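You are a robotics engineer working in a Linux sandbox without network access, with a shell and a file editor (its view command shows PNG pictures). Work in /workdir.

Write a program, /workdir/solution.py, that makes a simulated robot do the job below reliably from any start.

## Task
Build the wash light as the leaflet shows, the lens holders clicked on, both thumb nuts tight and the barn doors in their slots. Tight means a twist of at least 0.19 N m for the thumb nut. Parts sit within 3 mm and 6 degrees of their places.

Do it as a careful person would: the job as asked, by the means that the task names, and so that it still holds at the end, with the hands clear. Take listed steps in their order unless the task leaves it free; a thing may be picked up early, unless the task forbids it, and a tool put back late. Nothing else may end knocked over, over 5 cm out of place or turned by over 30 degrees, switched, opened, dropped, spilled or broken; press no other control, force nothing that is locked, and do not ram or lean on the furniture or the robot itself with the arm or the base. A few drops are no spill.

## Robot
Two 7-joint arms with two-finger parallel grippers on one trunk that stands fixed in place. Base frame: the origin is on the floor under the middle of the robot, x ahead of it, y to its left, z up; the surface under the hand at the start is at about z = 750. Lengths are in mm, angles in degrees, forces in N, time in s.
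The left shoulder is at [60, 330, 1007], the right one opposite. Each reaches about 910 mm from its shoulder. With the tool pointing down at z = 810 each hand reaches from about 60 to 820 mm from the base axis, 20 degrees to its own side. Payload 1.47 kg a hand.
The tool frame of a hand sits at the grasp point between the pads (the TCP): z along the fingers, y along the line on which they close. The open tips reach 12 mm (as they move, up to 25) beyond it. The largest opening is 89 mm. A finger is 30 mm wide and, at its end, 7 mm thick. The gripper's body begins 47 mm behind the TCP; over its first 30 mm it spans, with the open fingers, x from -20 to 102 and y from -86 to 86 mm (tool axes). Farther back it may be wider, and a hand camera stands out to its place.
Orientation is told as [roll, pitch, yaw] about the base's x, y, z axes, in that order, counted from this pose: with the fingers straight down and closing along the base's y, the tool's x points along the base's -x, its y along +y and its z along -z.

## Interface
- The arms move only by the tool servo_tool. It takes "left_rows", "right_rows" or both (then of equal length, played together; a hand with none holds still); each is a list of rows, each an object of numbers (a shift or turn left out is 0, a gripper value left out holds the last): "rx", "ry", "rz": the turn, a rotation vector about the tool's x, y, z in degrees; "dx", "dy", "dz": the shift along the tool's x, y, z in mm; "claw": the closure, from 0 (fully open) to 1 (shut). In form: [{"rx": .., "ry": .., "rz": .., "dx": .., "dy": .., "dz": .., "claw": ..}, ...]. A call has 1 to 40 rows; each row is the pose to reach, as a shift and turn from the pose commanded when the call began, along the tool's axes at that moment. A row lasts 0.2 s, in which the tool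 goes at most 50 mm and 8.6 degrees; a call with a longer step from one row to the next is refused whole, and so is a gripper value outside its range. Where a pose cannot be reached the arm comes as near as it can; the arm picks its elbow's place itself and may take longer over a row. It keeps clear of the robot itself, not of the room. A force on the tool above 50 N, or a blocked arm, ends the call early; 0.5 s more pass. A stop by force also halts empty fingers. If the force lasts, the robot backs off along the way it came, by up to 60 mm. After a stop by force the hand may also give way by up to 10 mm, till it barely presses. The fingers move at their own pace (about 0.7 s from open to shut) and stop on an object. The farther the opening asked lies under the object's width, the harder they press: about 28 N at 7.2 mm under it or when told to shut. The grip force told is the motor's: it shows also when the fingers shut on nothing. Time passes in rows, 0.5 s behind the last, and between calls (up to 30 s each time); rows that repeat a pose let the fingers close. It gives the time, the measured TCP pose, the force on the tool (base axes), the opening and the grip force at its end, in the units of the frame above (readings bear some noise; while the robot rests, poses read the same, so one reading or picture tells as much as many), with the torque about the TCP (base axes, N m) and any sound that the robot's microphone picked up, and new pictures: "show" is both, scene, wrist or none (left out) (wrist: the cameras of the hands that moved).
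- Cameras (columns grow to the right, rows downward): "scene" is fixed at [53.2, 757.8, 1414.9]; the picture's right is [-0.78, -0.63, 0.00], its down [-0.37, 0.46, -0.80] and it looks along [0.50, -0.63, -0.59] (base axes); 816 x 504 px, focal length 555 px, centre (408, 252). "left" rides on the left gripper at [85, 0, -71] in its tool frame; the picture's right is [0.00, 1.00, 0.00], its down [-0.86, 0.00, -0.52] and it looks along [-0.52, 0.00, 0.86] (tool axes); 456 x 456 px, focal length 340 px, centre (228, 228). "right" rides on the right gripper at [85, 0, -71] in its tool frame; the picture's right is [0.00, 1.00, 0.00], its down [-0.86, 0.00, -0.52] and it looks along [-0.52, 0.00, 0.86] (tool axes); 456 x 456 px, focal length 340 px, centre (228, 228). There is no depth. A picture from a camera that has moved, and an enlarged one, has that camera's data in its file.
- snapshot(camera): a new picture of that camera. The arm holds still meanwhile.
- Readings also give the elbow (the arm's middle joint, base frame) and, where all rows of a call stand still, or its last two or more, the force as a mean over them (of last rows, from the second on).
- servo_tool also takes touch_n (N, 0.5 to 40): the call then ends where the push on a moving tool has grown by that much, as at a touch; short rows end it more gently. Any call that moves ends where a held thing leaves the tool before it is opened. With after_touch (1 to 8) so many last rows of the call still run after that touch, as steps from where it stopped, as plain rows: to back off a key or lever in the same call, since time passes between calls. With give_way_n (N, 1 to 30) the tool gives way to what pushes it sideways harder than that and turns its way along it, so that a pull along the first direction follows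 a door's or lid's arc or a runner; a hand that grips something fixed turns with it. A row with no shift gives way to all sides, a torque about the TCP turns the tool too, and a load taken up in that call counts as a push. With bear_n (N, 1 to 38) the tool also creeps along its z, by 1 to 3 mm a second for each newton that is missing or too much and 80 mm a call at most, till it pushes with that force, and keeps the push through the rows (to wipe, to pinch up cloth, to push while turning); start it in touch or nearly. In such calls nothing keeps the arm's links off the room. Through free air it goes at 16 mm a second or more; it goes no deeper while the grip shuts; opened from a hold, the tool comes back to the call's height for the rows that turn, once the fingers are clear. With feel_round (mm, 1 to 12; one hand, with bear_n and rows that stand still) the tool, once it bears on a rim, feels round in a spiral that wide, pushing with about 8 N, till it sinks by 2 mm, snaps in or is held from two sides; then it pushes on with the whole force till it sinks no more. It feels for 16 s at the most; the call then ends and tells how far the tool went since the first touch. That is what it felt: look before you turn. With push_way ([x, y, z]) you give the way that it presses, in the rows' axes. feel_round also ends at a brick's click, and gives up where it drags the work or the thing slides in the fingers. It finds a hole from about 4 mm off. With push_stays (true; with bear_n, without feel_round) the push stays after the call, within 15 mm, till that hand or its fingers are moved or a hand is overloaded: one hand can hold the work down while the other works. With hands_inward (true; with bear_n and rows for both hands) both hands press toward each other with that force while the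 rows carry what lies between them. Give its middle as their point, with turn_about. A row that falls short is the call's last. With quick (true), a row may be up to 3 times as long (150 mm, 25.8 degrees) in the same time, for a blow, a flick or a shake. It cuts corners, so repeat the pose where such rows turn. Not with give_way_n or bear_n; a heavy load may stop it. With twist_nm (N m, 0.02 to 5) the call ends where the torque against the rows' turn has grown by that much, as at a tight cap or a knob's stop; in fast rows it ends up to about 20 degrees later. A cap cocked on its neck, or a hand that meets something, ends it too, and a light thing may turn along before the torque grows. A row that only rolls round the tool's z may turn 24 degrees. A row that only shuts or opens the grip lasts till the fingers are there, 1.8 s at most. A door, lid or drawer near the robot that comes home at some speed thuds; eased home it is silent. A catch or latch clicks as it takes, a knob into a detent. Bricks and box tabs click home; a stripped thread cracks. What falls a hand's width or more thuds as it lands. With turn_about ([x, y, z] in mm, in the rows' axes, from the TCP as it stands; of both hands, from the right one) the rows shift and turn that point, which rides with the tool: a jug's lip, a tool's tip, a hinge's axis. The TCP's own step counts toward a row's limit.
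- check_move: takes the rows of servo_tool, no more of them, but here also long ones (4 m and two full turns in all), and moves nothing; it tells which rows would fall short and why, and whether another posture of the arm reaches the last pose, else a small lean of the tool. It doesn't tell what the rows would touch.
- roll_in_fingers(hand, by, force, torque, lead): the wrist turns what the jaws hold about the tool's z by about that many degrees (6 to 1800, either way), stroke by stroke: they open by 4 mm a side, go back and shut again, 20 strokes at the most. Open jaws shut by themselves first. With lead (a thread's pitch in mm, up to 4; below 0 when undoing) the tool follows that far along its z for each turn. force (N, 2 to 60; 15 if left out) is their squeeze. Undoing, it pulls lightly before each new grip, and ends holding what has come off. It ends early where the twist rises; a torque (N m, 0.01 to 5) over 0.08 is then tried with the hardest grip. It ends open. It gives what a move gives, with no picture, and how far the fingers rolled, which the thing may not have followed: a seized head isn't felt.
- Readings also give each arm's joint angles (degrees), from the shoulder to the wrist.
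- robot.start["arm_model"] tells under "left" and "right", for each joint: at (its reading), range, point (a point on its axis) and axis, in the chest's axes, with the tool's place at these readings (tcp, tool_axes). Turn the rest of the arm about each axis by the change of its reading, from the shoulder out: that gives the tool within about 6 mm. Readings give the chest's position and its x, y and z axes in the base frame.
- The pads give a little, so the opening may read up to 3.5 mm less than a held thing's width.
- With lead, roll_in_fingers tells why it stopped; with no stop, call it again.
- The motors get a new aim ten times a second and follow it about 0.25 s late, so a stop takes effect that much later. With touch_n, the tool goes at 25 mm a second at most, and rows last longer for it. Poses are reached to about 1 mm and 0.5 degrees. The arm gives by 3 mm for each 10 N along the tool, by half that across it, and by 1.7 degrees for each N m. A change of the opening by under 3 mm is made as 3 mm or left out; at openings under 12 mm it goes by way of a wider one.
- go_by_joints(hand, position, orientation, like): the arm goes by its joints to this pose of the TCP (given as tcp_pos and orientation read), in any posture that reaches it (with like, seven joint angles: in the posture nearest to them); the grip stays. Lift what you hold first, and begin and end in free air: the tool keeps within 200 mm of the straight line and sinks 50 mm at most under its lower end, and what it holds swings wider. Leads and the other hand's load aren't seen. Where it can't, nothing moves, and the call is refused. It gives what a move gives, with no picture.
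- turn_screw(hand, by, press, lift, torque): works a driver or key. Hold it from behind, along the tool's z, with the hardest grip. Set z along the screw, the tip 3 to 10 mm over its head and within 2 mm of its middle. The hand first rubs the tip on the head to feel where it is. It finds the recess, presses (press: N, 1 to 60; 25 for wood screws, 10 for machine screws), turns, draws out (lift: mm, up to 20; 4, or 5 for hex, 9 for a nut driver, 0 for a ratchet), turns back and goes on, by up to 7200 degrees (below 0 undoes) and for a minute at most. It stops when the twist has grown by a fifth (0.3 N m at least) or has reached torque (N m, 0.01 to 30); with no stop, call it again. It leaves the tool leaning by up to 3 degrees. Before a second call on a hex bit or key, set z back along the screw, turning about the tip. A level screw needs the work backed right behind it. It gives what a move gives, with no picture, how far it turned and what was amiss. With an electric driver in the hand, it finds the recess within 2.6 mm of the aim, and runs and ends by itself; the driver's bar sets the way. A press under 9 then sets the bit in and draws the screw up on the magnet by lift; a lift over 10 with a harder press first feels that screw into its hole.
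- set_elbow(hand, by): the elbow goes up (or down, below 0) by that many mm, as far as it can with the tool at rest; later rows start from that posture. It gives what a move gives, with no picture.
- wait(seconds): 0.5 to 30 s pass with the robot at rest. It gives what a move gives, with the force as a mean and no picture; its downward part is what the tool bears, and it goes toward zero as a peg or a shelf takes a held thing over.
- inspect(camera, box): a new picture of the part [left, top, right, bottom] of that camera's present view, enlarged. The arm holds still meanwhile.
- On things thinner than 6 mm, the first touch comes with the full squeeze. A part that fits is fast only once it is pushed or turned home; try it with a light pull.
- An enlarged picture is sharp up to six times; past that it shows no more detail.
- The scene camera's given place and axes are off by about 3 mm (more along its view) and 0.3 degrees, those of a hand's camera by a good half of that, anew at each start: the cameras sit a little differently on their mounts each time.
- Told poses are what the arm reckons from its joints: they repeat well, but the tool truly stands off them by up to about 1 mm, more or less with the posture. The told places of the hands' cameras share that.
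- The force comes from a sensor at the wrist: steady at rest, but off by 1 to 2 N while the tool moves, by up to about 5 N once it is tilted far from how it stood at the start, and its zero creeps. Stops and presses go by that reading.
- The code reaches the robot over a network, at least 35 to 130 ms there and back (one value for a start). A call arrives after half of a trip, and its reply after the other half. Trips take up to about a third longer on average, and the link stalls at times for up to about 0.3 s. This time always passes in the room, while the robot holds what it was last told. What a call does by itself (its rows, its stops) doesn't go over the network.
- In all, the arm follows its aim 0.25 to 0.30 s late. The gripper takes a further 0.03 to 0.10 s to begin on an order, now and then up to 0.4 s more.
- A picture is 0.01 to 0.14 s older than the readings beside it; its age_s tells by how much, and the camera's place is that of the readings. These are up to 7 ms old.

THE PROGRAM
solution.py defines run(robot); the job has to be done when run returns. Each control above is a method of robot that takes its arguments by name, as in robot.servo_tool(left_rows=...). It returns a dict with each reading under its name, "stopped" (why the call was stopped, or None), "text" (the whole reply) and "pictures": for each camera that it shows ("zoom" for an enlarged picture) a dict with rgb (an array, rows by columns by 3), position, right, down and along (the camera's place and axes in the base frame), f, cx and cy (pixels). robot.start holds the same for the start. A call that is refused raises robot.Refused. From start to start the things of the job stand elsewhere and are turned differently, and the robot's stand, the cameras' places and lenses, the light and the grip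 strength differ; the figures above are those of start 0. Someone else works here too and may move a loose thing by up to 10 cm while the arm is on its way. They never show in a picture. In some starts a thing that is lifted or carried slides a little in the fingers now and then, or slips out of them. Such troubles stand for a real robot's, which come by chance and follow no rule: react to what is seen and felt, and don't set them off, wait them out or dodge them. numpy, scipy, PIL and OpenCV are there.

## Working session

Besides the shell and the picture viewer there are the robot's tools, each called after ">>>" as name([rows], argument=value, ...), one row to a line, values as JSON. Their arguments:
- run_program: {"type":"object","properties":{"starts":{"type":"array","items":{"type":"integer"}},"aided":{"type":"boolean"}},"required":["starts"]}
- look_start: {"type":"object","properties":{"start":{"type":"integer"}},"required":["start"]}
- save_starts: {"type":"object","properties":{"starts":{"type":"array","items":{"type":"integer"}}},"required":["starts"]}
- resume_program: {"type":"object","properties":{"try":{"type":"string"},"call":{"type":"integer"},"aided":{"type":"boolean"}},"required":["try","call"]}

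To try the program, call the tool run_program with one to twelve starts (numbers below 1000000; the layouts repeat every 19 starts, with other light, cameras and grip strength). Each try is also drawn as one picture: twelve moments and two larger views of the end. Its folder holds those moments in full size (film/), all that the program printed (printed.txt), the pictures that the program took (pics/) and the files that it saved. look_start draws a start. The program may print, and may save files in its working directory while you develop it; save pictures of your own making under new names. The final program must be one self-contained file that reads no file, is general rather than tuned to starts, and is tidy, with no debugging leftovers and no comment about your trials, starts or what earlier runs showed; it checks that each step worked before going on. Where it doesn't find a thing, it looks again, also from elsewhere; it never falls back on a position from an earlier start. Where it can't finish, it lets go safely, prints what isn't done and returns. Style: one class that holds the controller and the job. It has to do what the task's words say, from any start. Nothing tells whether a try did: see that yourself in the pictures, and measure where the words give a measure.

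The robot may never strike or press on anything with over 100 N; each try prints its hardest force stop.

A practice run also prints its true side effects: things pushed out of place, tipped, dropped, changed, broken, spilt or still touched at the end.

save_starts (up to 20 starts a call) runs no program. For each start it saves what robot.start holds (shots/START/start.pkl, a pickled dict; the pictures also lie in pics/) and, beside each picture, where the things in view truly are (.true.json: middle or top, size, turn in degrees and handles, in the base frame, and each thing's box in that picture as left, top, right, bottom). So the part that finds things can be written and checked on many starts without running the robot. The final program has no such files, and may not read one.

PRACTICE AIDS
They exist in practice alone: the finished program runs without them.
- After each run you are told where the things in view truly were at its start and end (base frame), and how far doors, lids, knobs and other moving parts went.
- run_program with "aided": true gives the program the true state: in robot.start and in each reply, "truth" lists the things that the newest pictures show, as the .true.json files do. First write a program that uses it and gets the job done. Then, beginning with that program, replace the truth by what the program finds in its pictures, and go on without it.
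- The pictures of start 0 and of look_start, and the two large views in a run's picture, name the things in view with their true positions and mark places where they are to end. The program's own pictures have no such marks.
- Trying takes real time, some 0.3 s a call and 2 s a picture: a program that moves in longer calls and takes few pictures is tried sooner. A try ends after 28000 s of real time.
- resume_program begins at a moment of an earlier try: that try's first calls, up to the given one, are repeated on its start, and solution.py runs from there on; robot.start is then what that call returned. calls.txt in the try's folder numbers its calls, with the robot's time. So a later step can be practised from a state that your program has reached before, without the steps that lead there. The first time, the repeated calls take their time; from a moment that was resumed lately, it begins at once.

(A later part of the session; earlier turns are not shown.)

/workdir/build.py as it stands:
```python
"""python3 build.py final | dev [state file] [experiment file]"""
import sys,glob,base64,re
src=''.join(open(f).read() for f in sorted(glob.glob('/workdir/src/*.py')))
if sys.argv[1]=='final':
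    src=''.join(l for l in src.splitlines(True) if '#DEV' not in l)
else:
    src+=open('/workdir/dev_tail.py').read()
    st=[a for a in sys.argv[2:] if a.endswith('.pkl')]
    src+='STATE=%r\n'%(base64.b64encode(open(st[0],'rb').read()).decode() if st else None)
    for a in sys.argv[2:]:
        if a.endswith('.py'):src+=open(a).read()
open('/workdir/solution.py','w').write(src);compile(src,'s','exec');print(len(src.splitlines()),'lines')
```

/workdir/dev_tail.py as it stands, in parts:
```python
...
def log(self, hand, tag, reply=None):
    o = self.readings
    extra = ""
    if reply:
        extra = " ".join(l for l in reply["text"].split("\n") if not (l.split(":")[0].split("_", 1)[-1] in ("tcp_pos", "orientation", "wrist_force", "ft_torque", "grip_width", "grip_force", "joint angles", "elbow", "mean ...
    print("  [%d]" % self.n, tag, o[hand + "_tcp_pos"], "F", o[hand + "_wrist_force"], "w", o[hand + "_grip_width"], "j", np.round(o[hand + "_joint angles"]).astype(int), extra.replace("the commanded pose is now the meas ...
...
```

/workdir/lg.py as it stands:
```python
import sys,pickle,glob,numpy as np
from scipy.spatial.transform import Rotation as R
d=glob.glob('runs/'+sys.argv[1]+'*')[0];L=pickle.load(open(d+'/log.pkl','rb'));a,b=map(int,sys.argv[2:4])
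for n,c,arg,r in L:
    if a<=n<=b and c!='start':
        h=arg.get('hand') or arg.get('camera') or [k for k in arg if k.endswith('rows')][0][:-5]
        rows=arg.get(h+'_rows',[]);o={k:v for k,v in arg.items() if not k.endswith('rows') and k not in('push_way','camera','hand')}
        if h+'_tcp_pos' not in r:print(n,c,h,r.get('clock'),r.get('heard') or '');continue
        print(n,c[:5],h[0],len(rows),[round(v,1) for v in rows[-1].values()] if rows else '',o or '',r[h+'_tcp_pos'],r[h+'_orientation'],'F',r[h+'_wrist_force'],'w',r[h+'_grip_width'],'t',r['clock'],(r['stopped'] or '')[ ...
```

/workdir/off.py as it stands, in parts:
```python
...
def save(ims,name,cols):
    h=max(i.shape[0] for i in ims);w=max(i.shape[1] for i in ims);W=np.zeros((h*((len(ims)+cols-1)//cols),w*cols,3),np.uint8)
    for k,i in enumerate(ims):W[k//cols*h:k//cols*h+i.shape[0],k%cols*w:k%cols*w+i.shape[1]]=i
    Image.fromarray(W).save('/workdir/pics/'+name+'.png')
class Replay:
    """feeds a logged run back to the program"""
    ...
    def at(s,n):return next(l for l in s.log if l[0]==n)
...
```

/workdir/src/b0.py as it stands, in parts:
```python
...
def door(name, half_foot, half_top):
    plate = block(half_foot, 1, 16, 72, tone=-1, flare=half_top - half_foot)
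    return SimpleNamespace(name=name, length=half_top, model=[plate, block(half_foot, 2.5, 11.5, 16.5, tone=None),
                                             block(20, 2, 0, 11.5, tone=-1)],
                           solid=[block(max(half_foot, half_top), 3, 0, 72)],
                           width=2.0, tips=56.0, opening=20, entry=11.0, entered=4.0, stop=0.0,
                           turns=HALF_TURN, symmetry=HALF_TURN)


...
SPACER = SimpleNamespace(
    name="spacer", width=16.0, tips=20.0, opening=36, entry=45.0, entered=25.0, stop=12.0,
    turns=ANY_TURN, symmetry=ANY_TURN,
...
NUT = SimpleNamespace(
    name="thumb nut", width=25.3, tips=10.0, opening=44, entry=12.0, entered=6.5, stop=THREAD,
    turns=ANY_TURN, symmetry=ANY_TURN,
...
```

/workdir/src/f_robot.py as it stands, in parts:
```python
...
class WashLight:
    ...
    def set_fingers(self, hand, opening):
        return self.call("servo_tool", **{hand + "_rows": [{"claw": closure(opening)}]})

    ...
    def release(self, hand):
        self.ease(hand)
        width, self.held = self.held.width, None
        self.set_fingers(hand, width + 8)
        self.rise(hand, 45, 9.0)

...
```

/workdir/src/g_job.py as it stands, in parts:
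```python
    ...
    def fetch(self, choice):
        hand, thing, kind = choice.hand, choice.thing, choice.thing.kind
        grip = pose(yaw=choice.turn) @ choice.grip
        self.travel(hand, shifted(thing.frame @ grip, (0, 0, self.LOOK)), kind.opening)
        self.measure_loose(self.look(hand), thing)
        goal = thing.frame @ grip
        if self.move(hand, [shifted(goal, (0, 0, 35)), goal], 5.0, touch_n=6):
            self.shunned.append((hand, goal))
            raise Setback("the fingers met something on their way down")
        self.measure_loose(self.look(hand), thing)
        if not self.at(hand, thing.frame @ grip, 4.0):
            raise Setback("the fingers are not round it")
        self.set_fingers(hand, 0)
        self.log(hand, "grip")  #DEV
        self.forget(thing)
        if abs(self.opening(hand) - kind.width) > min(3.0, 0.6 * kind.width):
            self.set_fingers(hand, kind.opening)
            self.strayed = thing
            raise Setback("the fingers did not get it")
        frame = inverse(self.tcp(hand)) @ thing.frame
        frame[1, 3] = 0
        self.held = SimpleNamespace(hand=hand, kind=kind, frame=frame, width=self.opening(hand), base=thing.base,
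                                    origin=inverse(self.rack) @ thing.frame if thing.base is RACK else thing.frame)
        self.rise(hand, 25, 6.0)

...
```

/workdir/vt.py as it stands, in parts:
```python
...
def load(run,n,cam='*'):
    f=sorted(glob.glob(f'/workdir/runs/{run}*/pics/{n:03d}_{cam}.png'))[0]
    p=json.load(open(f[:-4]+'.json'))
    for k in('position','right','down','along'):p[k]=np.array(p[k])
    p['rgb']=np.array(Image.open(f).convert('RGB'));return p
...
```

```bash
cd /workdir; cat > t9.py <<'E'
from off import *
ims=[]
for run,n0 in (('016_start35',292),('016_start36',297),('016_start40',224)):
    R=Replay(run)
    ns=[n for n in sorted(R.pic) if n>n0][:4]
    for n in ns:
        ims.append(np.array(Image.open(R.pic[n]).convert('RGB')))
        print(run,n,[(t['name'],t['centre'],t['yaw'],t['tilt']) for t in R.at(n)[3]['truth'] if 'long' in t['name'] or 'spacer' in t['name']])
save(ims,'a',4)
E
python3 t9.py; python3 lg.py 016_start35 290 299;python3 lg.py 016_start36 296 301; python3 lg.py 016_start40 222 228
```

```text
016_start35 295 [('cover spacer', [437.0, -100.0, 821.0], -93.0, 0), ('cover spacer', [440.0, 20.0, 821.0], 13.0, 0), ('long barn door', [582.0, -376.0, 800.0], -85.0, 2), ('long barn door', [501.0, -43.0, 884.0], -92.0, 7)]
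016_start35 302 [('cover spacer', [437.0, -100.0, 821.0], -93.0, 0), ('cover spacer', [440.0, 20.0, 821.0], 13.0, 0), ('long barn door', [582.0, -376.0, 800.0], -85.0, 2), ('long barn door', [523.0, -44.0, 782.0], -93.0, 30)]
016_start35 304 [('cover spacer', [437.0, -100.0, 821.0], -93.0, 0), ('cover spacer', [440.0, 20.0, 821.0], 13.0, 0), ('long barn door', [582.0, -376.0, 800.0], -85.0, 2), ('long barn door', [523.0, -44.0, 782.0], -93.0, 30)]
016_start35 306 [('cover spacer', [437.0, -100.0, 821.0], -93.0, 0), ('cover spacer', [440.0, 20.0, 821.0], 13.0, 0), ('long barn door', [582.0, -376.0, 800.0], -85.0, 2), ('long barn door', [523.0, -44.0, 782.0], -93.0, 30)]
016_start36 302 [('cover spacer', [451.0, 132.0, 821.0], -52.0, 0), ('cover spacer', [437.0, 12.0, 821.0], 147.0, 0), ('long barn door', [544.0, 13.0, 774.0], -96.0, 49), ('long barn door', [385.0, 79.0, 875.0], -97.0, 2)]
016_start36 304 [('cover spacer', [451.0, 132.0, 821.0], -52.0, 0), ('cover spacer', [437.0, 12.0, 821.0], 147.0, 0), ('long barn door', [544.0, 13.0, 774.0], -96.0, 49), ('long barn door', [385.0, 79.0, 875.0], -97.0, 2)]
016_start36 306 [('cover spacer', [451.0, 132.0, 821.0], -52.0, 0), ('cover spacer', [437.0, 12.0, 821.0], 147.0, 0), ('long barn door', [544.0, 13.0, 774.0], -96.0, 49), ('long barn door', [385.0, 79.0, 875.0], -97.0, 2)]
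016_start36 311 [('cover spacer', [451.0, 132.0, 821.0], -52.0, 0), ('cover spacer', [437.0, 12.0, 821.0], 147.0, 0), ('long barn door', [544.0, 13.0, 774.0], -96.0, 49), ('long barn door', [385.0, 79.0, 875.0], -97.0, 2)]
016_start40 231 [('cover spacer', [812.0, 81.0, 765.0], -29.0, 0), ('cover spacer', [697.0, -122.0, 758.0], 47.0, 90), ('long barn door', [677.0, -243.0, 800.0], -77.0, 2), ('long barn door', [638.0, -253.0, 800.0], -77.0, 2)]
016_start40 233 [('cover spacer', [812.0, 81.0, 765.0], -29.0, 0), ('cover spacer', [697.0, -122.0, 758.0], 47.0, 90), ('long barn door', [677.0, -243.0, 800.0], -77.0, 2), ('long barn door', [638.0, -253.0, 800.0], -77.0, 2)]
016_start40 236 [('cover spacer', [812.0, 81.0, 765.0], -29.0, 0), ('cover spacer', [697.0, -122.0, 758.0], 47.0, 90), ('long barn door', [677.0, -243.0, 800.0], -77.0, 2), ('long barn door', [638.0, -253.0, 800.0], -77.0, 2)]
016_start40 238 [('cover spacer', [812.0, 81.0, 765.0], -29.0, 0), ('cover spacer', [697.0, -122.0, 758.0], 47.0, 90), ('long barn door', [677.0, -243.0, 800.0], -77.0, 2), ('long barn door', [638.0, -253.0, 800.0], -77.0, 2)]
290 servo r 15 [-0.1, 1.0, 65.8, -0.1, 0.1, -0.0] {'touch_n': 6} [541.4, -380.3, 844.2] [0.1, 0.3, -84.9] F [0.9, -0.2, 0.5] w 20.0 t 946.6  
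291 servo r 1 [0.0] {'show': 'wrist'} [541.3, -380.1, 844.2] [0.2, 0.3, -84.8] F [1.0, -0.3, 0.3] w 20.0 t 947.4  
292 servo r 1 [1.0]  [541.2, -380.1, 844.2] [0.1, 0.3, -84.8] F [0.6, -0.3, 0.5] w 2.1 t 948.5  
293 servo r 5 [0.1, 0.0, -25.0, -0.0, 0.0, -0.0]  [541.0, -380.1, 869.0] [0.2, 0.3, -84.9] F [0.9, -0.2, -0.4] w 2.1 t 950.2  
294 servo r 20 [339.8, -13.7, -73.3, 0.1, -0.0, 7.4]  [497.3, -42.9, 943.0] [0.0, 0.0, -92.4] F [1.1, -0.1, -0.3] w 1.6 t 954.9  
295 servo r 1 [0.0] {'show': 'wrist'} [497.4, -43.1, 943.1] [0.0, 0.0, -92.4] F [1.1, -0.3, -0.4] w 1.6 t 955.8  
296 servo r 3 [-0.8, -0.8, 8.8, -0.1, 0.3, 0.3]  [496.9, -43.8, 934.4] [0.3, 0.5, -92.4] F [0.7, -0.2, -0.3] w 1.6 t 957.1  
297 servo r 12 [-0.2, -0.4, 17.1, 0.2, -0.2, 0.3] {'touch_n': 4} [496.4, -43.9, 931.9] [0.2, 0.4, -92.4] F [0.6, -0.4, 0.5] w 1.6 t 958.8 stopped in row 5 (right hand): the force on the tool changed 
298 servo r 4 [0.0] {'bear_n': 5, 'give_way_n': 1} [497.0, -43.6, 931.7] [0.4, 0.4, -92.5] F [0.3, -1.0, 4.8] w 1.6 t 960.2  
299 servo r 10 [0.0] {'bear_n': 8, 'feel_round': 3} [497.0, -42.4, 903.1] [0.3, 1.9, -92.4] F [0.9, 0.3, -0.2] w 0.0 t 963.0 stopped in row 10 (right hand): the held thing left the tool 
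296 servo r 1 [0.0] {'show': 'wrist'} [715.5, -196.5, 844.4] [0.0, 0.1, -90.4] F [-0.3, 0.3, 1.0] w 19.6 t 934.0  
297 servo r 1 [1.0]  [715.6, -196.5, 844.5] [0.2, -0.1, -90.2] F [-0.2, 0.2, 0.9] w 2.1 t 935.3  
298 servo r 5 [-0.0, 0.1, -25.0, 0.0, 0.0, -0.0]  [715.4, -196.8, 870.3] [0.2, 0.0, -90.2] F [-0.1, 0.3, 0.2] w 2.1 t 936.9  
299 servo r 23 [260.4, -214.8, -74.6, 0.0, -0.1, 6.7]  [536.5, 39.0, 949.2] [0.4, -0.4, -95.8] F [-0.6, -0.1, 1.3] w 0.0 t 940.5 stopped in row 16 (right hand): the held thing left the tool thud
300 servo r 7 [-0.3, 0.3, -45.0, 0.0, 0.0, -0.0]  [536.4, 39.0, 994.1] [0.3, -0.4, -95.8] F [-0.3, 0.3, 0.8] w 0.0 t 942.5  
301 servo r 14 [-0.5, 0.9, -45.9, 0.0, 0.5, -73.5, 0.0]  [536.8, 38.9, 1039.9] [-0.1, -0.2, -22.3] F [-0.3, 0.2, 1.0] w 88.9 t 945.9  
222 servo l 14 [-17.4, 0.5, 62.3, 0.1, 0.1, -0.1] {'touch_n': 6} [677.0, -103.2, 795.7] [-0.3, 16.1, 135.2] F [0.2, 0.2, 1.1] w 35.1 t 514.8  
223 servo l 1 [0.0] {'show': 'wrist'} [677.0, -103.1, 795.5] [-0.3, 16.1, 135.2] F [0.2, 0.3, 1.0] w 35.1 t 515.6  
224 servo l 1 [1.0]  [677.0, -103.1, 795.6] [-0.3, 16.1, 135.2] F [0.3, 0.2, 1.1] w 15.9 t 516.9  
225 servo l 5 [6.9, -0.1, -24.0, -0.0, 0.0, -0.0]  [676.7, -102.9, 820.3] [-0.3, 16.1, 135.2] F [0.1, 0.3, 0.8] w 15.9 t 518.5  
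226 servo l 16 [-173.1, -122.1, -142.7, -12.0, 0.2, 41.6]  [674.7, -83.8, 854.6] [0.0, 16.1, 131.7] F [-0.1, 0.0, 0.4] w 0.0 t 519.8 stopped in row 4 (left hand): the held thing left the tool;  
227 servo l 5 [12.5, 0.0, -43.2, -0.0, 0.0, -0.0]  [674.2, -83.6, 899.0] [-0.1, 16.1, 131.8] F [0.1, 0.4, 0.6] w 0.0 t 521.4  
228 servo l 34 [-667.9, -143.2, -339.3, -3.2, -15.9, 21.7]  [292.3, 560.8, 1040.2] [0.1, -0.1, 109.9] F [0.4, 0.2, 1.0] w 0.0 t 528.8  
```

View /workdir/pics/a.png

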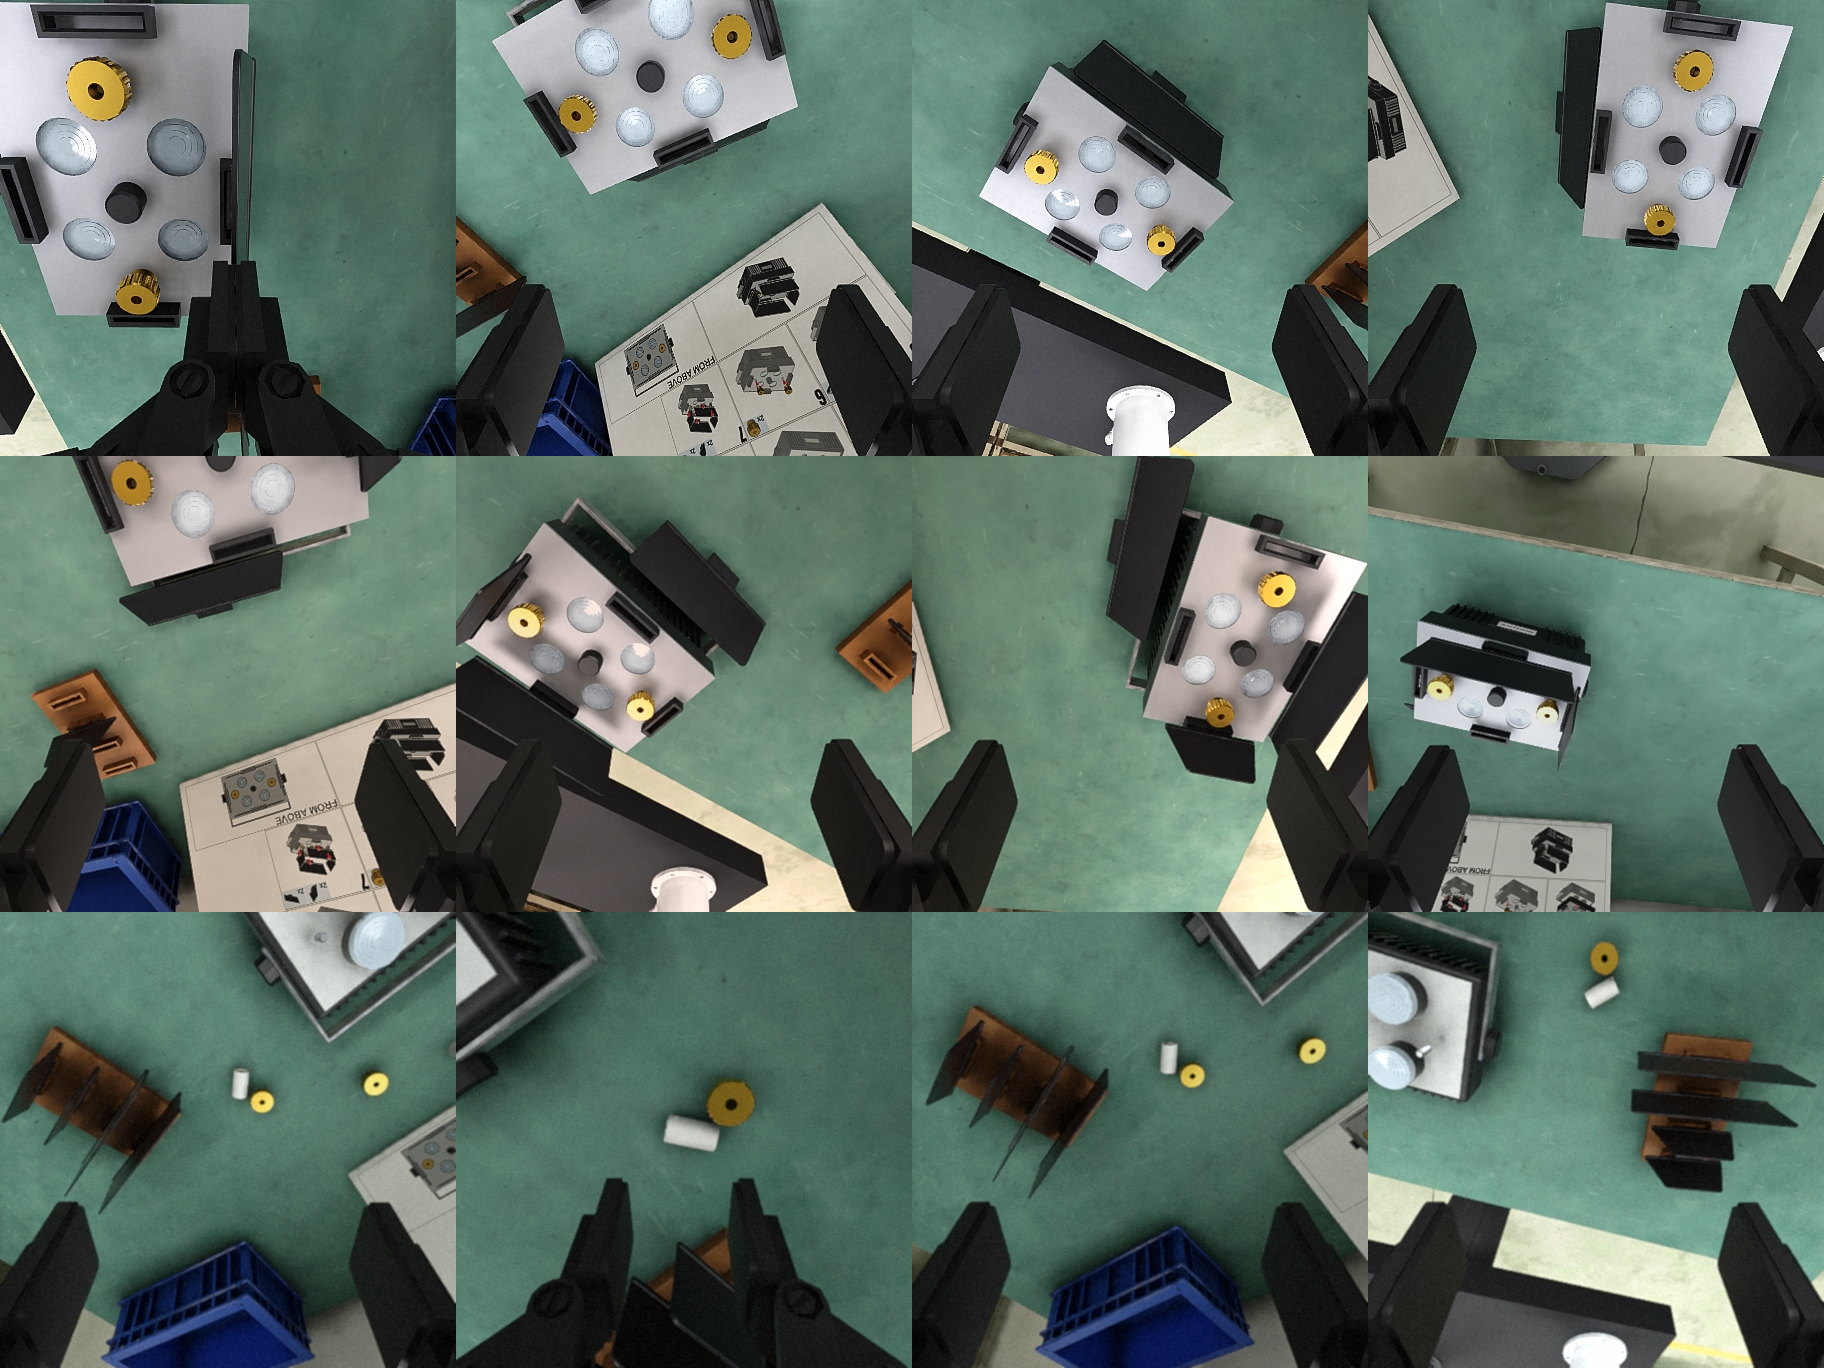

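```bash
cd /workdir; sed -n '/^11 thumb nut/,/^11 thumb nut right/p' runs/016_start37/printed.txt | cut -c1-170 | head -30; sed -n '/^2 lens holder/,/^4 lens/p' runs/016_start40/printed.txt | cut -c1-200; grep -A12 "^4 lens left" runs/016_start36/printed.txt | cut -c1-150; grep -B3 -A6 "^7 lens right" runs/016_start37/printed.txt | cut -c1-150
```

```text
11 thumb nut left [433. 113.] 0 75 30
  spot [-0.7  0.2] 0.84 72
  spot [0.1 0.1] 0.78 71
  [221] grip [431.7, 113.4, 785.5] F [0.1, -0.4, 0.6] w 25.9 j [ 10  12  20 137  -8  32 -69] 
  TRUE held cover spacer [-0.7  1.2 52.9] tilt 0
  held [-0.11 -0.04  0.07  0.02  0.    0.  ] 0.88 82
  work [ 0.1   0.39 -0.81  0.12] 0.9 375 [0.05 0.03 0.07 0.04]
  [227] down 6.5 off [-0.2 -0.4] [521.3, -114.4, 880.3] F [0.1, -0.5, 0.1] w 25.9 j [  24   41   29   77  -20   66 -106] 
  [228] bear 5 {'give_way_n': 1} [521.3, -114.3, 880.3] F [-0.4, -0.9, 3.3] w 25.9 j [  24   41   29   77  -20   66 -106] 
  [229] bear 8 {'feel_round': 3} [524.8, -108.5, 878.4] F [3.1, -1.8, -1.3] w 25.2 j [  23   40   28   80  -21   64 -105] the left : [3.3, 5.8, -1.8] stopped in row 10 (l
  end 4.7
  placed [ 0.52  2.1   8.69 -0.   -0.  ] 0.21 18 [0.54 0.32 0.87 0.3  0.01]
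Trying again: it is not in its place.
  search thumb nut [ 522. -114.  838.]
Trying again: the thumb nut is not to be seen.
  search thumb nut [ 522. -114.  838.]
Trying again: the thumb nut is not to be seen.
  search thumb nut [ 522. -114.  838.]
Trying again: the thumb nut is not to be seen.
  search thumb nut [ 522. -114.  838.]
Trying again: the thumb nut is not to be seen.
  search thumb nut [ 522. -114.  838.]
Trying again: the thumb nut is not to be seen.
  search thumb nut [ 522. -114.  838.]
11 thumb nut right [366. 112.] 0 120 330
11 thumb nut right [365. 111.] 0 120 330
  spot [-1.1  3.4] 0.45 39
Trying again: it is not where it was.
Not done: thumb nut not built in, thumb nut not built in, long barn door not built in, long barn door not built in, short barn door not built in, short barn door not buil
2 lens holder left [476. 117.] 0 45 195
  spot [ 1.  -0.6] 0.92 91
  spot [-0.1 -0.5] 0.62 61
Trying again: it is not where it was.
  search lens holder [477. 116. 750.]
Trying again: the lens holder is not to be seen.
  search lens holder [477. 116. 750.]
2 lens holder left [433. 191.] 0 45 195
  spot [ 1.5 -0. ] 0.97 96
  spot [ 0.1 -0.2] 0.83 82
  [124] grip [434.9, 191.8, 780.6] F [0.3, 0.2, 0.7] w 35.1 j [ -10    9   29  143   -8   29 -109] 
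  TRUE held lens holder [-0.1 -0.5 -3.9] tilt 0
  held [-0.17 -0.21 -2.67  0.13  0.    0.  ] 0.94 72
  work [-0.44  0.13 -0.63 -0.09] 0.94 272 [0.04 0.05 0.09 0.05]
  [129] down 1.2 off [ 0.1 -0.4] [647.2, 94.0, 834.5] F [0.2, 0.2, 1.6] w 34.8 j [  8  41  18  82 -13  59 -44] 
  [130] bear 19 {'give_way_n': 2} [647.1, 94.1, 834.1] F [-1.5, 1.0, 16.6] w 34.8 j [  8  40  18  84 -14  58 -44] 
  [131] bear 19 {'feel_round': 3} [646.3, 94.2, 833.2] F [0.0, 0.6, 2.0] w 34.8 j [  8  40  18  85 -13  56 -44] the left : [-0.7, 0.2, -1.1] heard: snap stopped in row 10 (left hand): it sank and bear
  placed [-0.35  1.46 -1.78  0.    0.  ] 0.91 90 [0.08 0.21 0.34 0.3  0.01]
mark 3 call 134 t 320.5
3 lens holder left [477. 117.] 0 75 135
  spot [ 0.2 -0.4] 0.89 88
  spot [0. 0.] 0.0 0
Trying again: it is not where it was.
  search lens holder [477. 116. 750.]
3 lens holder left [492. 185.] 0 60 135
  spot [ 0.2 -0.7] 0.88 87
  spot [-0.2 -0.4] 0.74 73
  [146] grip [492.8, 183.9, 781.3] F [0.4, -0.1, 0.8] w 35.5 j [ -3  17  21 131 -11  33 -93] 
  held [-0.18 -0.21  0.38  0.11 -0.   -0.  ] 0.9 76
  work [-0.15 -0.17 -0.56  0.25] 0.94 318 [0.05 0.04 0.09 0.04]
  [151] down 1.1 off [ 0.2 -0.1] [588.7, 91.6, 838.2] F [0.9, 0.0, 3.3] w 35.5 j [  3  31  26  99 -17  53 -98] 
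  [152] bear 19 {'give_way_n': 2} [589.2, 91.9, 836.9] F [-0.6, 1.3, 17.2] w 35.5 j [  3  31  26 100 -17  52 -98] 
  [153] bear 19 {'feel_round': 3} [589.3, 91.8, 836.6] F [0.2, 0.2, 2.0] w 35.5 j [  3  32  26  98 -17  54 -98] the left : [0.2, -0.1, -0.3] stopped in row 10 (left hand): it sank and bears again, or 
  placed [ 1.01  0.49 -0.41  0.   -0.  ] 0.97 96 [0.15 0.17 0.34 0.3  0.01]
  [159] bear 24 {'give_way_n': 2} [589.8, 91.3, 850.0] F [0.1, 0.2, 21.9] w 24.1 j [  2  31  26  98 -16  54 -99] heard: snap
  [160] bear 1.5 {'give_way_n': 1} [587.5, 93.5, 851.5] F [0.2, 0.2, 1.1] w 21.8 j [  2  30  26  98 -16  55 -99] stopped in row 5 (left hand): the held thing left the tool; 
mark 4 call 161 t 378.4
4 lens left [433. -63.] 0 45 195
4 lens left [611. 165.] 0 225 195
  spot [-1.3 -0.2] 0.94 80
  spot [-0.5 -0.1] 0.94 94
  [110] grip [609.6, 164.9, 783.9] F [0.1, 0.2, -0.4] w 35.7 j [ 39  36 -25 102  20  46  49] 
  TRUE held frosted lens [-0.1 -0.3  3.2] tilt 0
  held [ 0.06  0.01  3.63 -0.23 -0.   -0.  ] 0.84 91
  work [-0.08 -0.39 -0.6   0.  ] 0.93 413 [0.03 0.04 0.08 0.04]
  [115] down 5.1 off [-0.3 -0.3] [476.7, 98.7, 860.5] F [-0.1, -0.1, -0.3] w 35.3 j [ 35   9  -6 124   2  46 -52] 
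  [116] bear 5 {'give_way_n': 1} [476.9, 98.3, 855.4] F [-2.9, 1.8, 6.6] w 35.3 j [ 35  10  -6 125   2  45 -52] 
  end -0.0
  [117] bear 1.5 {'give_way_n': 1} [476.1, 98.8, 855.5] F [0.8, -0.7, 0.3] w 35.3 j [ 35  10  -6 125   2  45 -52] 
  placed [-0.43  0.39  0.01  0.   -0.  ] 0.68 58 [0.12 0.34 0.71 0.3  0.01]
mark 5 call 120 t 273.5
  end 0.2
  placed [ 0.21 -0.26  0.79 -0.    0.  ] 0.79 67 [0.14 0.22 0.5  0.3  0.01]
mark 7 call 146 t 329.6
7 lens right [ 428. -309.] 0 30 105
  spot [-0.6  1. ] 0.92 78
  spot [ 6.6 -4.5] 0.04 4
Trying again: it is not where it was.
  search lens [ 427. -308.  750.]
7 lens right [ 392. -376.] 0 60 105
  spot [-0.3  0.1] 0.93 79
  spot [-0.  -0.1] 0.89 89
  [160] grip [392.3, -376.5, 782.8] F [0.2, 0.7, -0.1] w 35.5 j [-28  -3  20 156   2  26 110] 
  held [ 0.01  0.13 -0.05 -0.09  0.    0.  ] 0.84 83
  work [ 0.43  0.96 -0.31  0.06] 0.86 344 [0.04 0.03 0.09 0.04]
  [166] down 0.2 off [ 0.2 -0.1] [497.2, -79.3, 851.1] F [0.1, 0.4, 0.2] w 35.5 j [ -5  18  37 118 -15  48 126] 
```

```bash
cd /workdir; grep -h "^mark" runs/016_start3[56]/printed.txt runs/016_start40/printed.txt | tr '\n' ';'; python3 - <<'E'
def sub(f,a,b):
    s=open(f).read();assert s.count(a)==1,(f,a,s.count(a));open(f,'w').write(s.replace(a,b))
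sub('src/b0.py','tips=56.0, opening=20','tips=32.0, opening=15')
sub('src/b0.py','tips=20.0, opening=36, entry=45.0, entered=25.0, stop=12.0','tips=3.0, opening=36, entry=45.0, entered=38.0, stop=30.0')
sub('src/b0.py','tips=10.0, opening=44, entry=12.0, entered=6.5','tips=3.0, opening=44, entry=12.0, entered=8.5')
sub('src/g_job.py','self.set_fingers(hand, width + 8)' if 0 else 'self.set_fingers(hand, kind.opening)','self.set_fingers(hand, kind.opening)')
sub('src/f_robot.py','self.set_fingers(hand, width + 8)','self.set_fingers(hand, max(width + 8, 14))')
E
cat > e2.py <<'E'
WashLight.PATIENCE = 1
E
python3 build.py dev runs/016_start36/state_15.pkl e2.py
```

```text
mark 1 call 59 t 152.8;mark 2 call 74 t 190.1;mark 3 call 89 t 220.8;mark 4 call 104 t 254.9;mark 5 call 120 t 288.5;mark 6 call 158 t 371.6;mark 7 call 173 t 399.1;mark 8 call 186 t 423.2;mark 9 call 199 t 450.3;mark 10 call 212 t 479.1;mark 11 call 228 t 520.5;mark 12 call 248 t 563.4;mark 12 call 261 t 735.7;mark 13 call 275 t 762.6;mark 13 call 286 t 931.2;mark 1 call 60 t 155.1;mark 2 call 75 t 189.3;mark 3 call 90 t 217.7;mark 4 call 105 t 244.4;mark 5 call 120 t 273.5;mark 6 call 133 t 297.8;mark 7 call 149 t 332.5;mark 8 call 162 t 358.0;mark 9 call 180 t 404.1;mark 10 call 194 t 436.1;mark 11 call 210 t 467.9;mark 12 call 223 t 490.8;mark 12 call 235 t 657.4;mark 13 call 249 t 685.0;mark 13 call 260 t 852.2;mark 14 call 275 t 889.6;mark 15 call 291 t 922.4;mark 1 call 63 t 154.0;mark 2 call 79 t 184.2;mark 3 call 134 t 320.5;mark 4 call 161 t 378.4;mark 5 call 175 t 404.8;mark 6 call 189 t 433.1;mark 7 call 204 t 469.1;mark 8 call 218 t 495.4;mark 9 call 257 t 600.3;1452 lines
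```

>>> resume_program(try="016_start36", call=291, aided=true)

```text
start 36: the program ran to its end; ended at 949 s after 10 calls; force stops 0; side effects: none; picture: runs/017_start36/film.png
truly, at the start (base frame, mm): wash light housing middle [456.0, 72.0, 800.0], turned -95.0 degrees; frosted lens middle [577.0, -112.0, 758.0], turned -107.0 degrees; frosted lens middle [491.0, -118.0, 758.0], turned -46.0 degrees; frosted lens middle [609.0, 165.0, 758.0], turned -172.0 degrees; frosted lens middle [490.0, -271.0, 758.0], turned 140.0 degrees; front cover middle [573.0, 364.0, 774.0], turned -4.0 degrees; cover spacer middle [346.0, -9.0, 765.0], turned -107.0 degrees; cover spacer middle [602.0, 241.0, 765.0], turned 5.0 degrees; long barn door middle [717.0, -197.0, 800.0], turned -91.0 degrees; long barn door middle [677.0, -196.0, 800.0], turned -91.0 degrees; short barn door middle [636.0, -196.0, 800.0], turned -91.0 degrees; short barn door middle [596.0, -196.0, 800.0], turned -91.0 degrees; lens holder middle [322.0, 189.0, 760.0], turned 133.0 degrees; lens holder middle [410.0, 221.0, 760.0], turned -180.0 degrees; lens holder middle [663.0, 226.0, 760.0], turned -11.0 degrees; lens holder middle [353.0, 431.0, 760.0], turned -139.0 degrees
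truly, at the end (base frame, mm): wash light housing middle [455.0, 71.0, 800.0], turned -96.0 degrees; frosted lens middle [476.0, 97.0, 827.0], turned 65.0 degrees; front cover middle [444.0, 71.0, 829.0], turned 83.0 degrees; cover spacer middle [437.0, 12.0, 821.0], turned 147.0 degrees; lens holder middle [418.0, 104.0, 816.0], turned -173.0 degrees; lens holder middle [412.0, 46.0, 816.0], turned 79.0 degrees; lens holder middle [469.0, 40.0, 816.0], turned 116.0 degrees; lens holder middle [476.0, 97.0, 816.0], turned 52.0 degrees; thumb nut middle [450.0, 131.0, 849.0], turned 58.0 degrees; thumb nut middle [437.0, 12.0, 849.0], turned -161.0 degrees
mark 15 call 291 t 922.4
15 long barn door right [ 715. -196.] -16 0 180
  rack [ 0.7 -0.5 -0.5 -0. ] 0.88 468
  rack [-0.  -0.3 -0.3 -0. ] 0.81 311
  [297] grip [716.4, -190.4, 820.8] F [-0.6, 0.3, 1.4] w 2.1 j [ 10  56  14  58 -28  75 -62] 
   [299] servo_tool stopped=stopped in row 15 (right hand): the held thing left the tool; the commanded pose is now the measured one heard=thud
Trying again: it slipped out of the fingers.
Not done: long barn door not built in, short barn door not built in
```

```bash
cd /workdir; python3 - <<'E'
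import pickle,pprint
s=pickle.load(open('shots/0/start.pkl','rb'))
pprint.pprint(s['arm_model'],width=170,compact=True)
print([k for k in s])
print(s['text'][:1800])
E
python3 - <<'E'
import pickle
L=pickle.load(open('/workdir/runs/016_start36/log.pkl','rb'))
print(L[20][3]['text'])
E
```

```text
{'left': {'at': [62.82, -26.4, -23.91, 117.86, -10.37, 86.62, -138.14],
          'axis': [[0.0, 0.0, -1.0], [0.8896, 0.4568, 0.0], [0.2032, -0.3956, -0.8957], [0.6473, 0.7406, -0.1803], [-0.7444, 0.6651, 0.0591], [0.6662, 0.7458, -0.0006],
                   [0.0006, 0.0003, 1.0]],
          'point': [[60.0, 330.0, 0.0], [60.0, 330.0, 0.0], [0.5, 445.9, 262.4], [39.0, 417.4, 283.8], [306.7, 197.0, 339.6], [306.7, 197.0, 339.6],
                    [363.3, 146.4, 242.6]],
          'range': [[-175.0, 175.0], [-116.0, 118.0], [-175.0, 175.0], [-3.0, 181.0], [-175.0, 175.0], [-95.0, 178.0], [-175.0, 175.0]],
          'slides': [False, False, False, False, False, False, False],
          'tcp': [363.2, 146.3, 92.8],
          'tool_axes': [[-1.0, -0.0014, 0.0006], [-0.0014, 1.0, -0.0003], [-0.0006, -0.0003, -1.0]]},
 'right': {'at': [55.46, -19.15, -16.97, 113.16, -5.49, 85.27, -140.18],
           'axis': [[0.0, 0.0, 1.0], [-0.8237, 0.567, 0.0], [-0.186, -0.2702, 0.9447], [-0.6315, 0.7695, 0.0958], [0.7652, 0.6384, -0.0831], [-0.6405, 0.7679, 0.0005],
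                    [-0.0007, 0.0, -1.0]],
           'point': [[60.0, -330.0, 0.0], [60.0, -330.0, 0.0], [5.5, -409.2, 276.8], [45.0, -378.8, 293.3], [316.8, -161.8, 341.7], [316.8, -161.8, 341.7],
                     [375.1, -113.1, 244.6]],
           'range': [[-175.0, 175.0], [-116.0, 118.0], [-175.0, 175.0], [-3.0, 181.0], [-175.0, 175.0], [-95.0, 178.0], [-175.0, 175.0]],
           'slides': [False, False, False, False, False, False, False],
           'tcp': [375.0, -113.1, 94.8],
           'tool_axes': [[-1.0, -0.0002, 0.0007], [-0.0002, 1.0, 0.0], [-0.0007, 0.0, -1.0]]}}
['stopped', 'text', 'clock', 'left_tcp_pos', 'left_orientation', 'left_wrist_force', 'left_ft_torque', 'left_grip_width', 'left_grip_force', 'left_joint angles', 'left_elbow', 'right_tcp_pos', 'right_orientation', 'right_wrist_force', 'right_ft_torque', 'right_grip_width', 'right_grip_force', 'right_joint angles', 'right_elbow', 'chest position', 'chest axes', 'pictures', 'arm_model']
clock: 0.0
left_tcp_pos: [363.3, 146.6, 1099.9]
left_orientation: [0.0, 0.0, 0.1]
left_wrist_force: [0.0, 0.0, 0.0]
left_ft_torque: [0.0, 0.0, 0.0]
left_grip_width: 88.9
left_grip_force: 0.2
left_joint angles: [62.8, -26.4, -23.9, 117.9, -10.4, 86.6, -138.1]
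left_elbow: [38.9, 416.8, 1291.0]
right_tcp_pos: [375.0, -112.8, 1101.7]
right_orientation: [0.0, 0.0, 0.0]
right_wrist_force: [0.0, 0.0, 0.0]
right_ft_torque: [0.0, 0.0, 0.0]
right_grip_width: 88.9
right_grip_force: 0.0
right_joint angles: [55.5, -19.1, -17.0, 113.2, -5.5, 85.3, -140.2]
right_elbow: [45.0, -378.9, 1299.9]
chest position: [-0.0, -0.0, 1006.9]
chest axes: [[1.0, 0.0004, 0.0], [-0.0004, 1.0, 0.0], [0.0, 0.0, 1.0]]
clock: 54.6
left_tcp_pos: [290.0, 559.7, 1040.9]
left_orientation: [-0.2, -0.1, 110.0]
left_wrist_force: [0.3, -0.2, -0.4]
left_ft_torque: [0.05, 0.03, 0.0]
left_grip_width: 88.9
left_grip_force: 0.0
left_joint angles: [-19.7, -32.6, -19.6, 132.6, -10.6, 78.5, -104.2]
left_elbow: [-55.0, 307.0, 1281.0]
right_tcp_pos: [699.7, -229.4, 1089.9]
right_orientation: [-0.1, 19.9, -164.8]
right_wrist_force: [-0.1, 0.1, -0.3]
right_ft_torque: [-0.01, -0.03, 0.0]
right_grip_width: 88.9
right_grip_force: 0.0
right_joint angles: [34.2, 21.3, -33.6, 79.2, 17.1, 63.8, -15.8]
right_elbow: [198.1, -271.0, 1264.1]
right joints allow a turn about the tool's z of: [210.0, -160.0]
chest position: [-0.0, -0.1, 1006.8]
chest axes: [[1.0, 0.0, 0.0], [0.0, 1.0, 0.0], [0.0, 0.0, 1.0]]
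```

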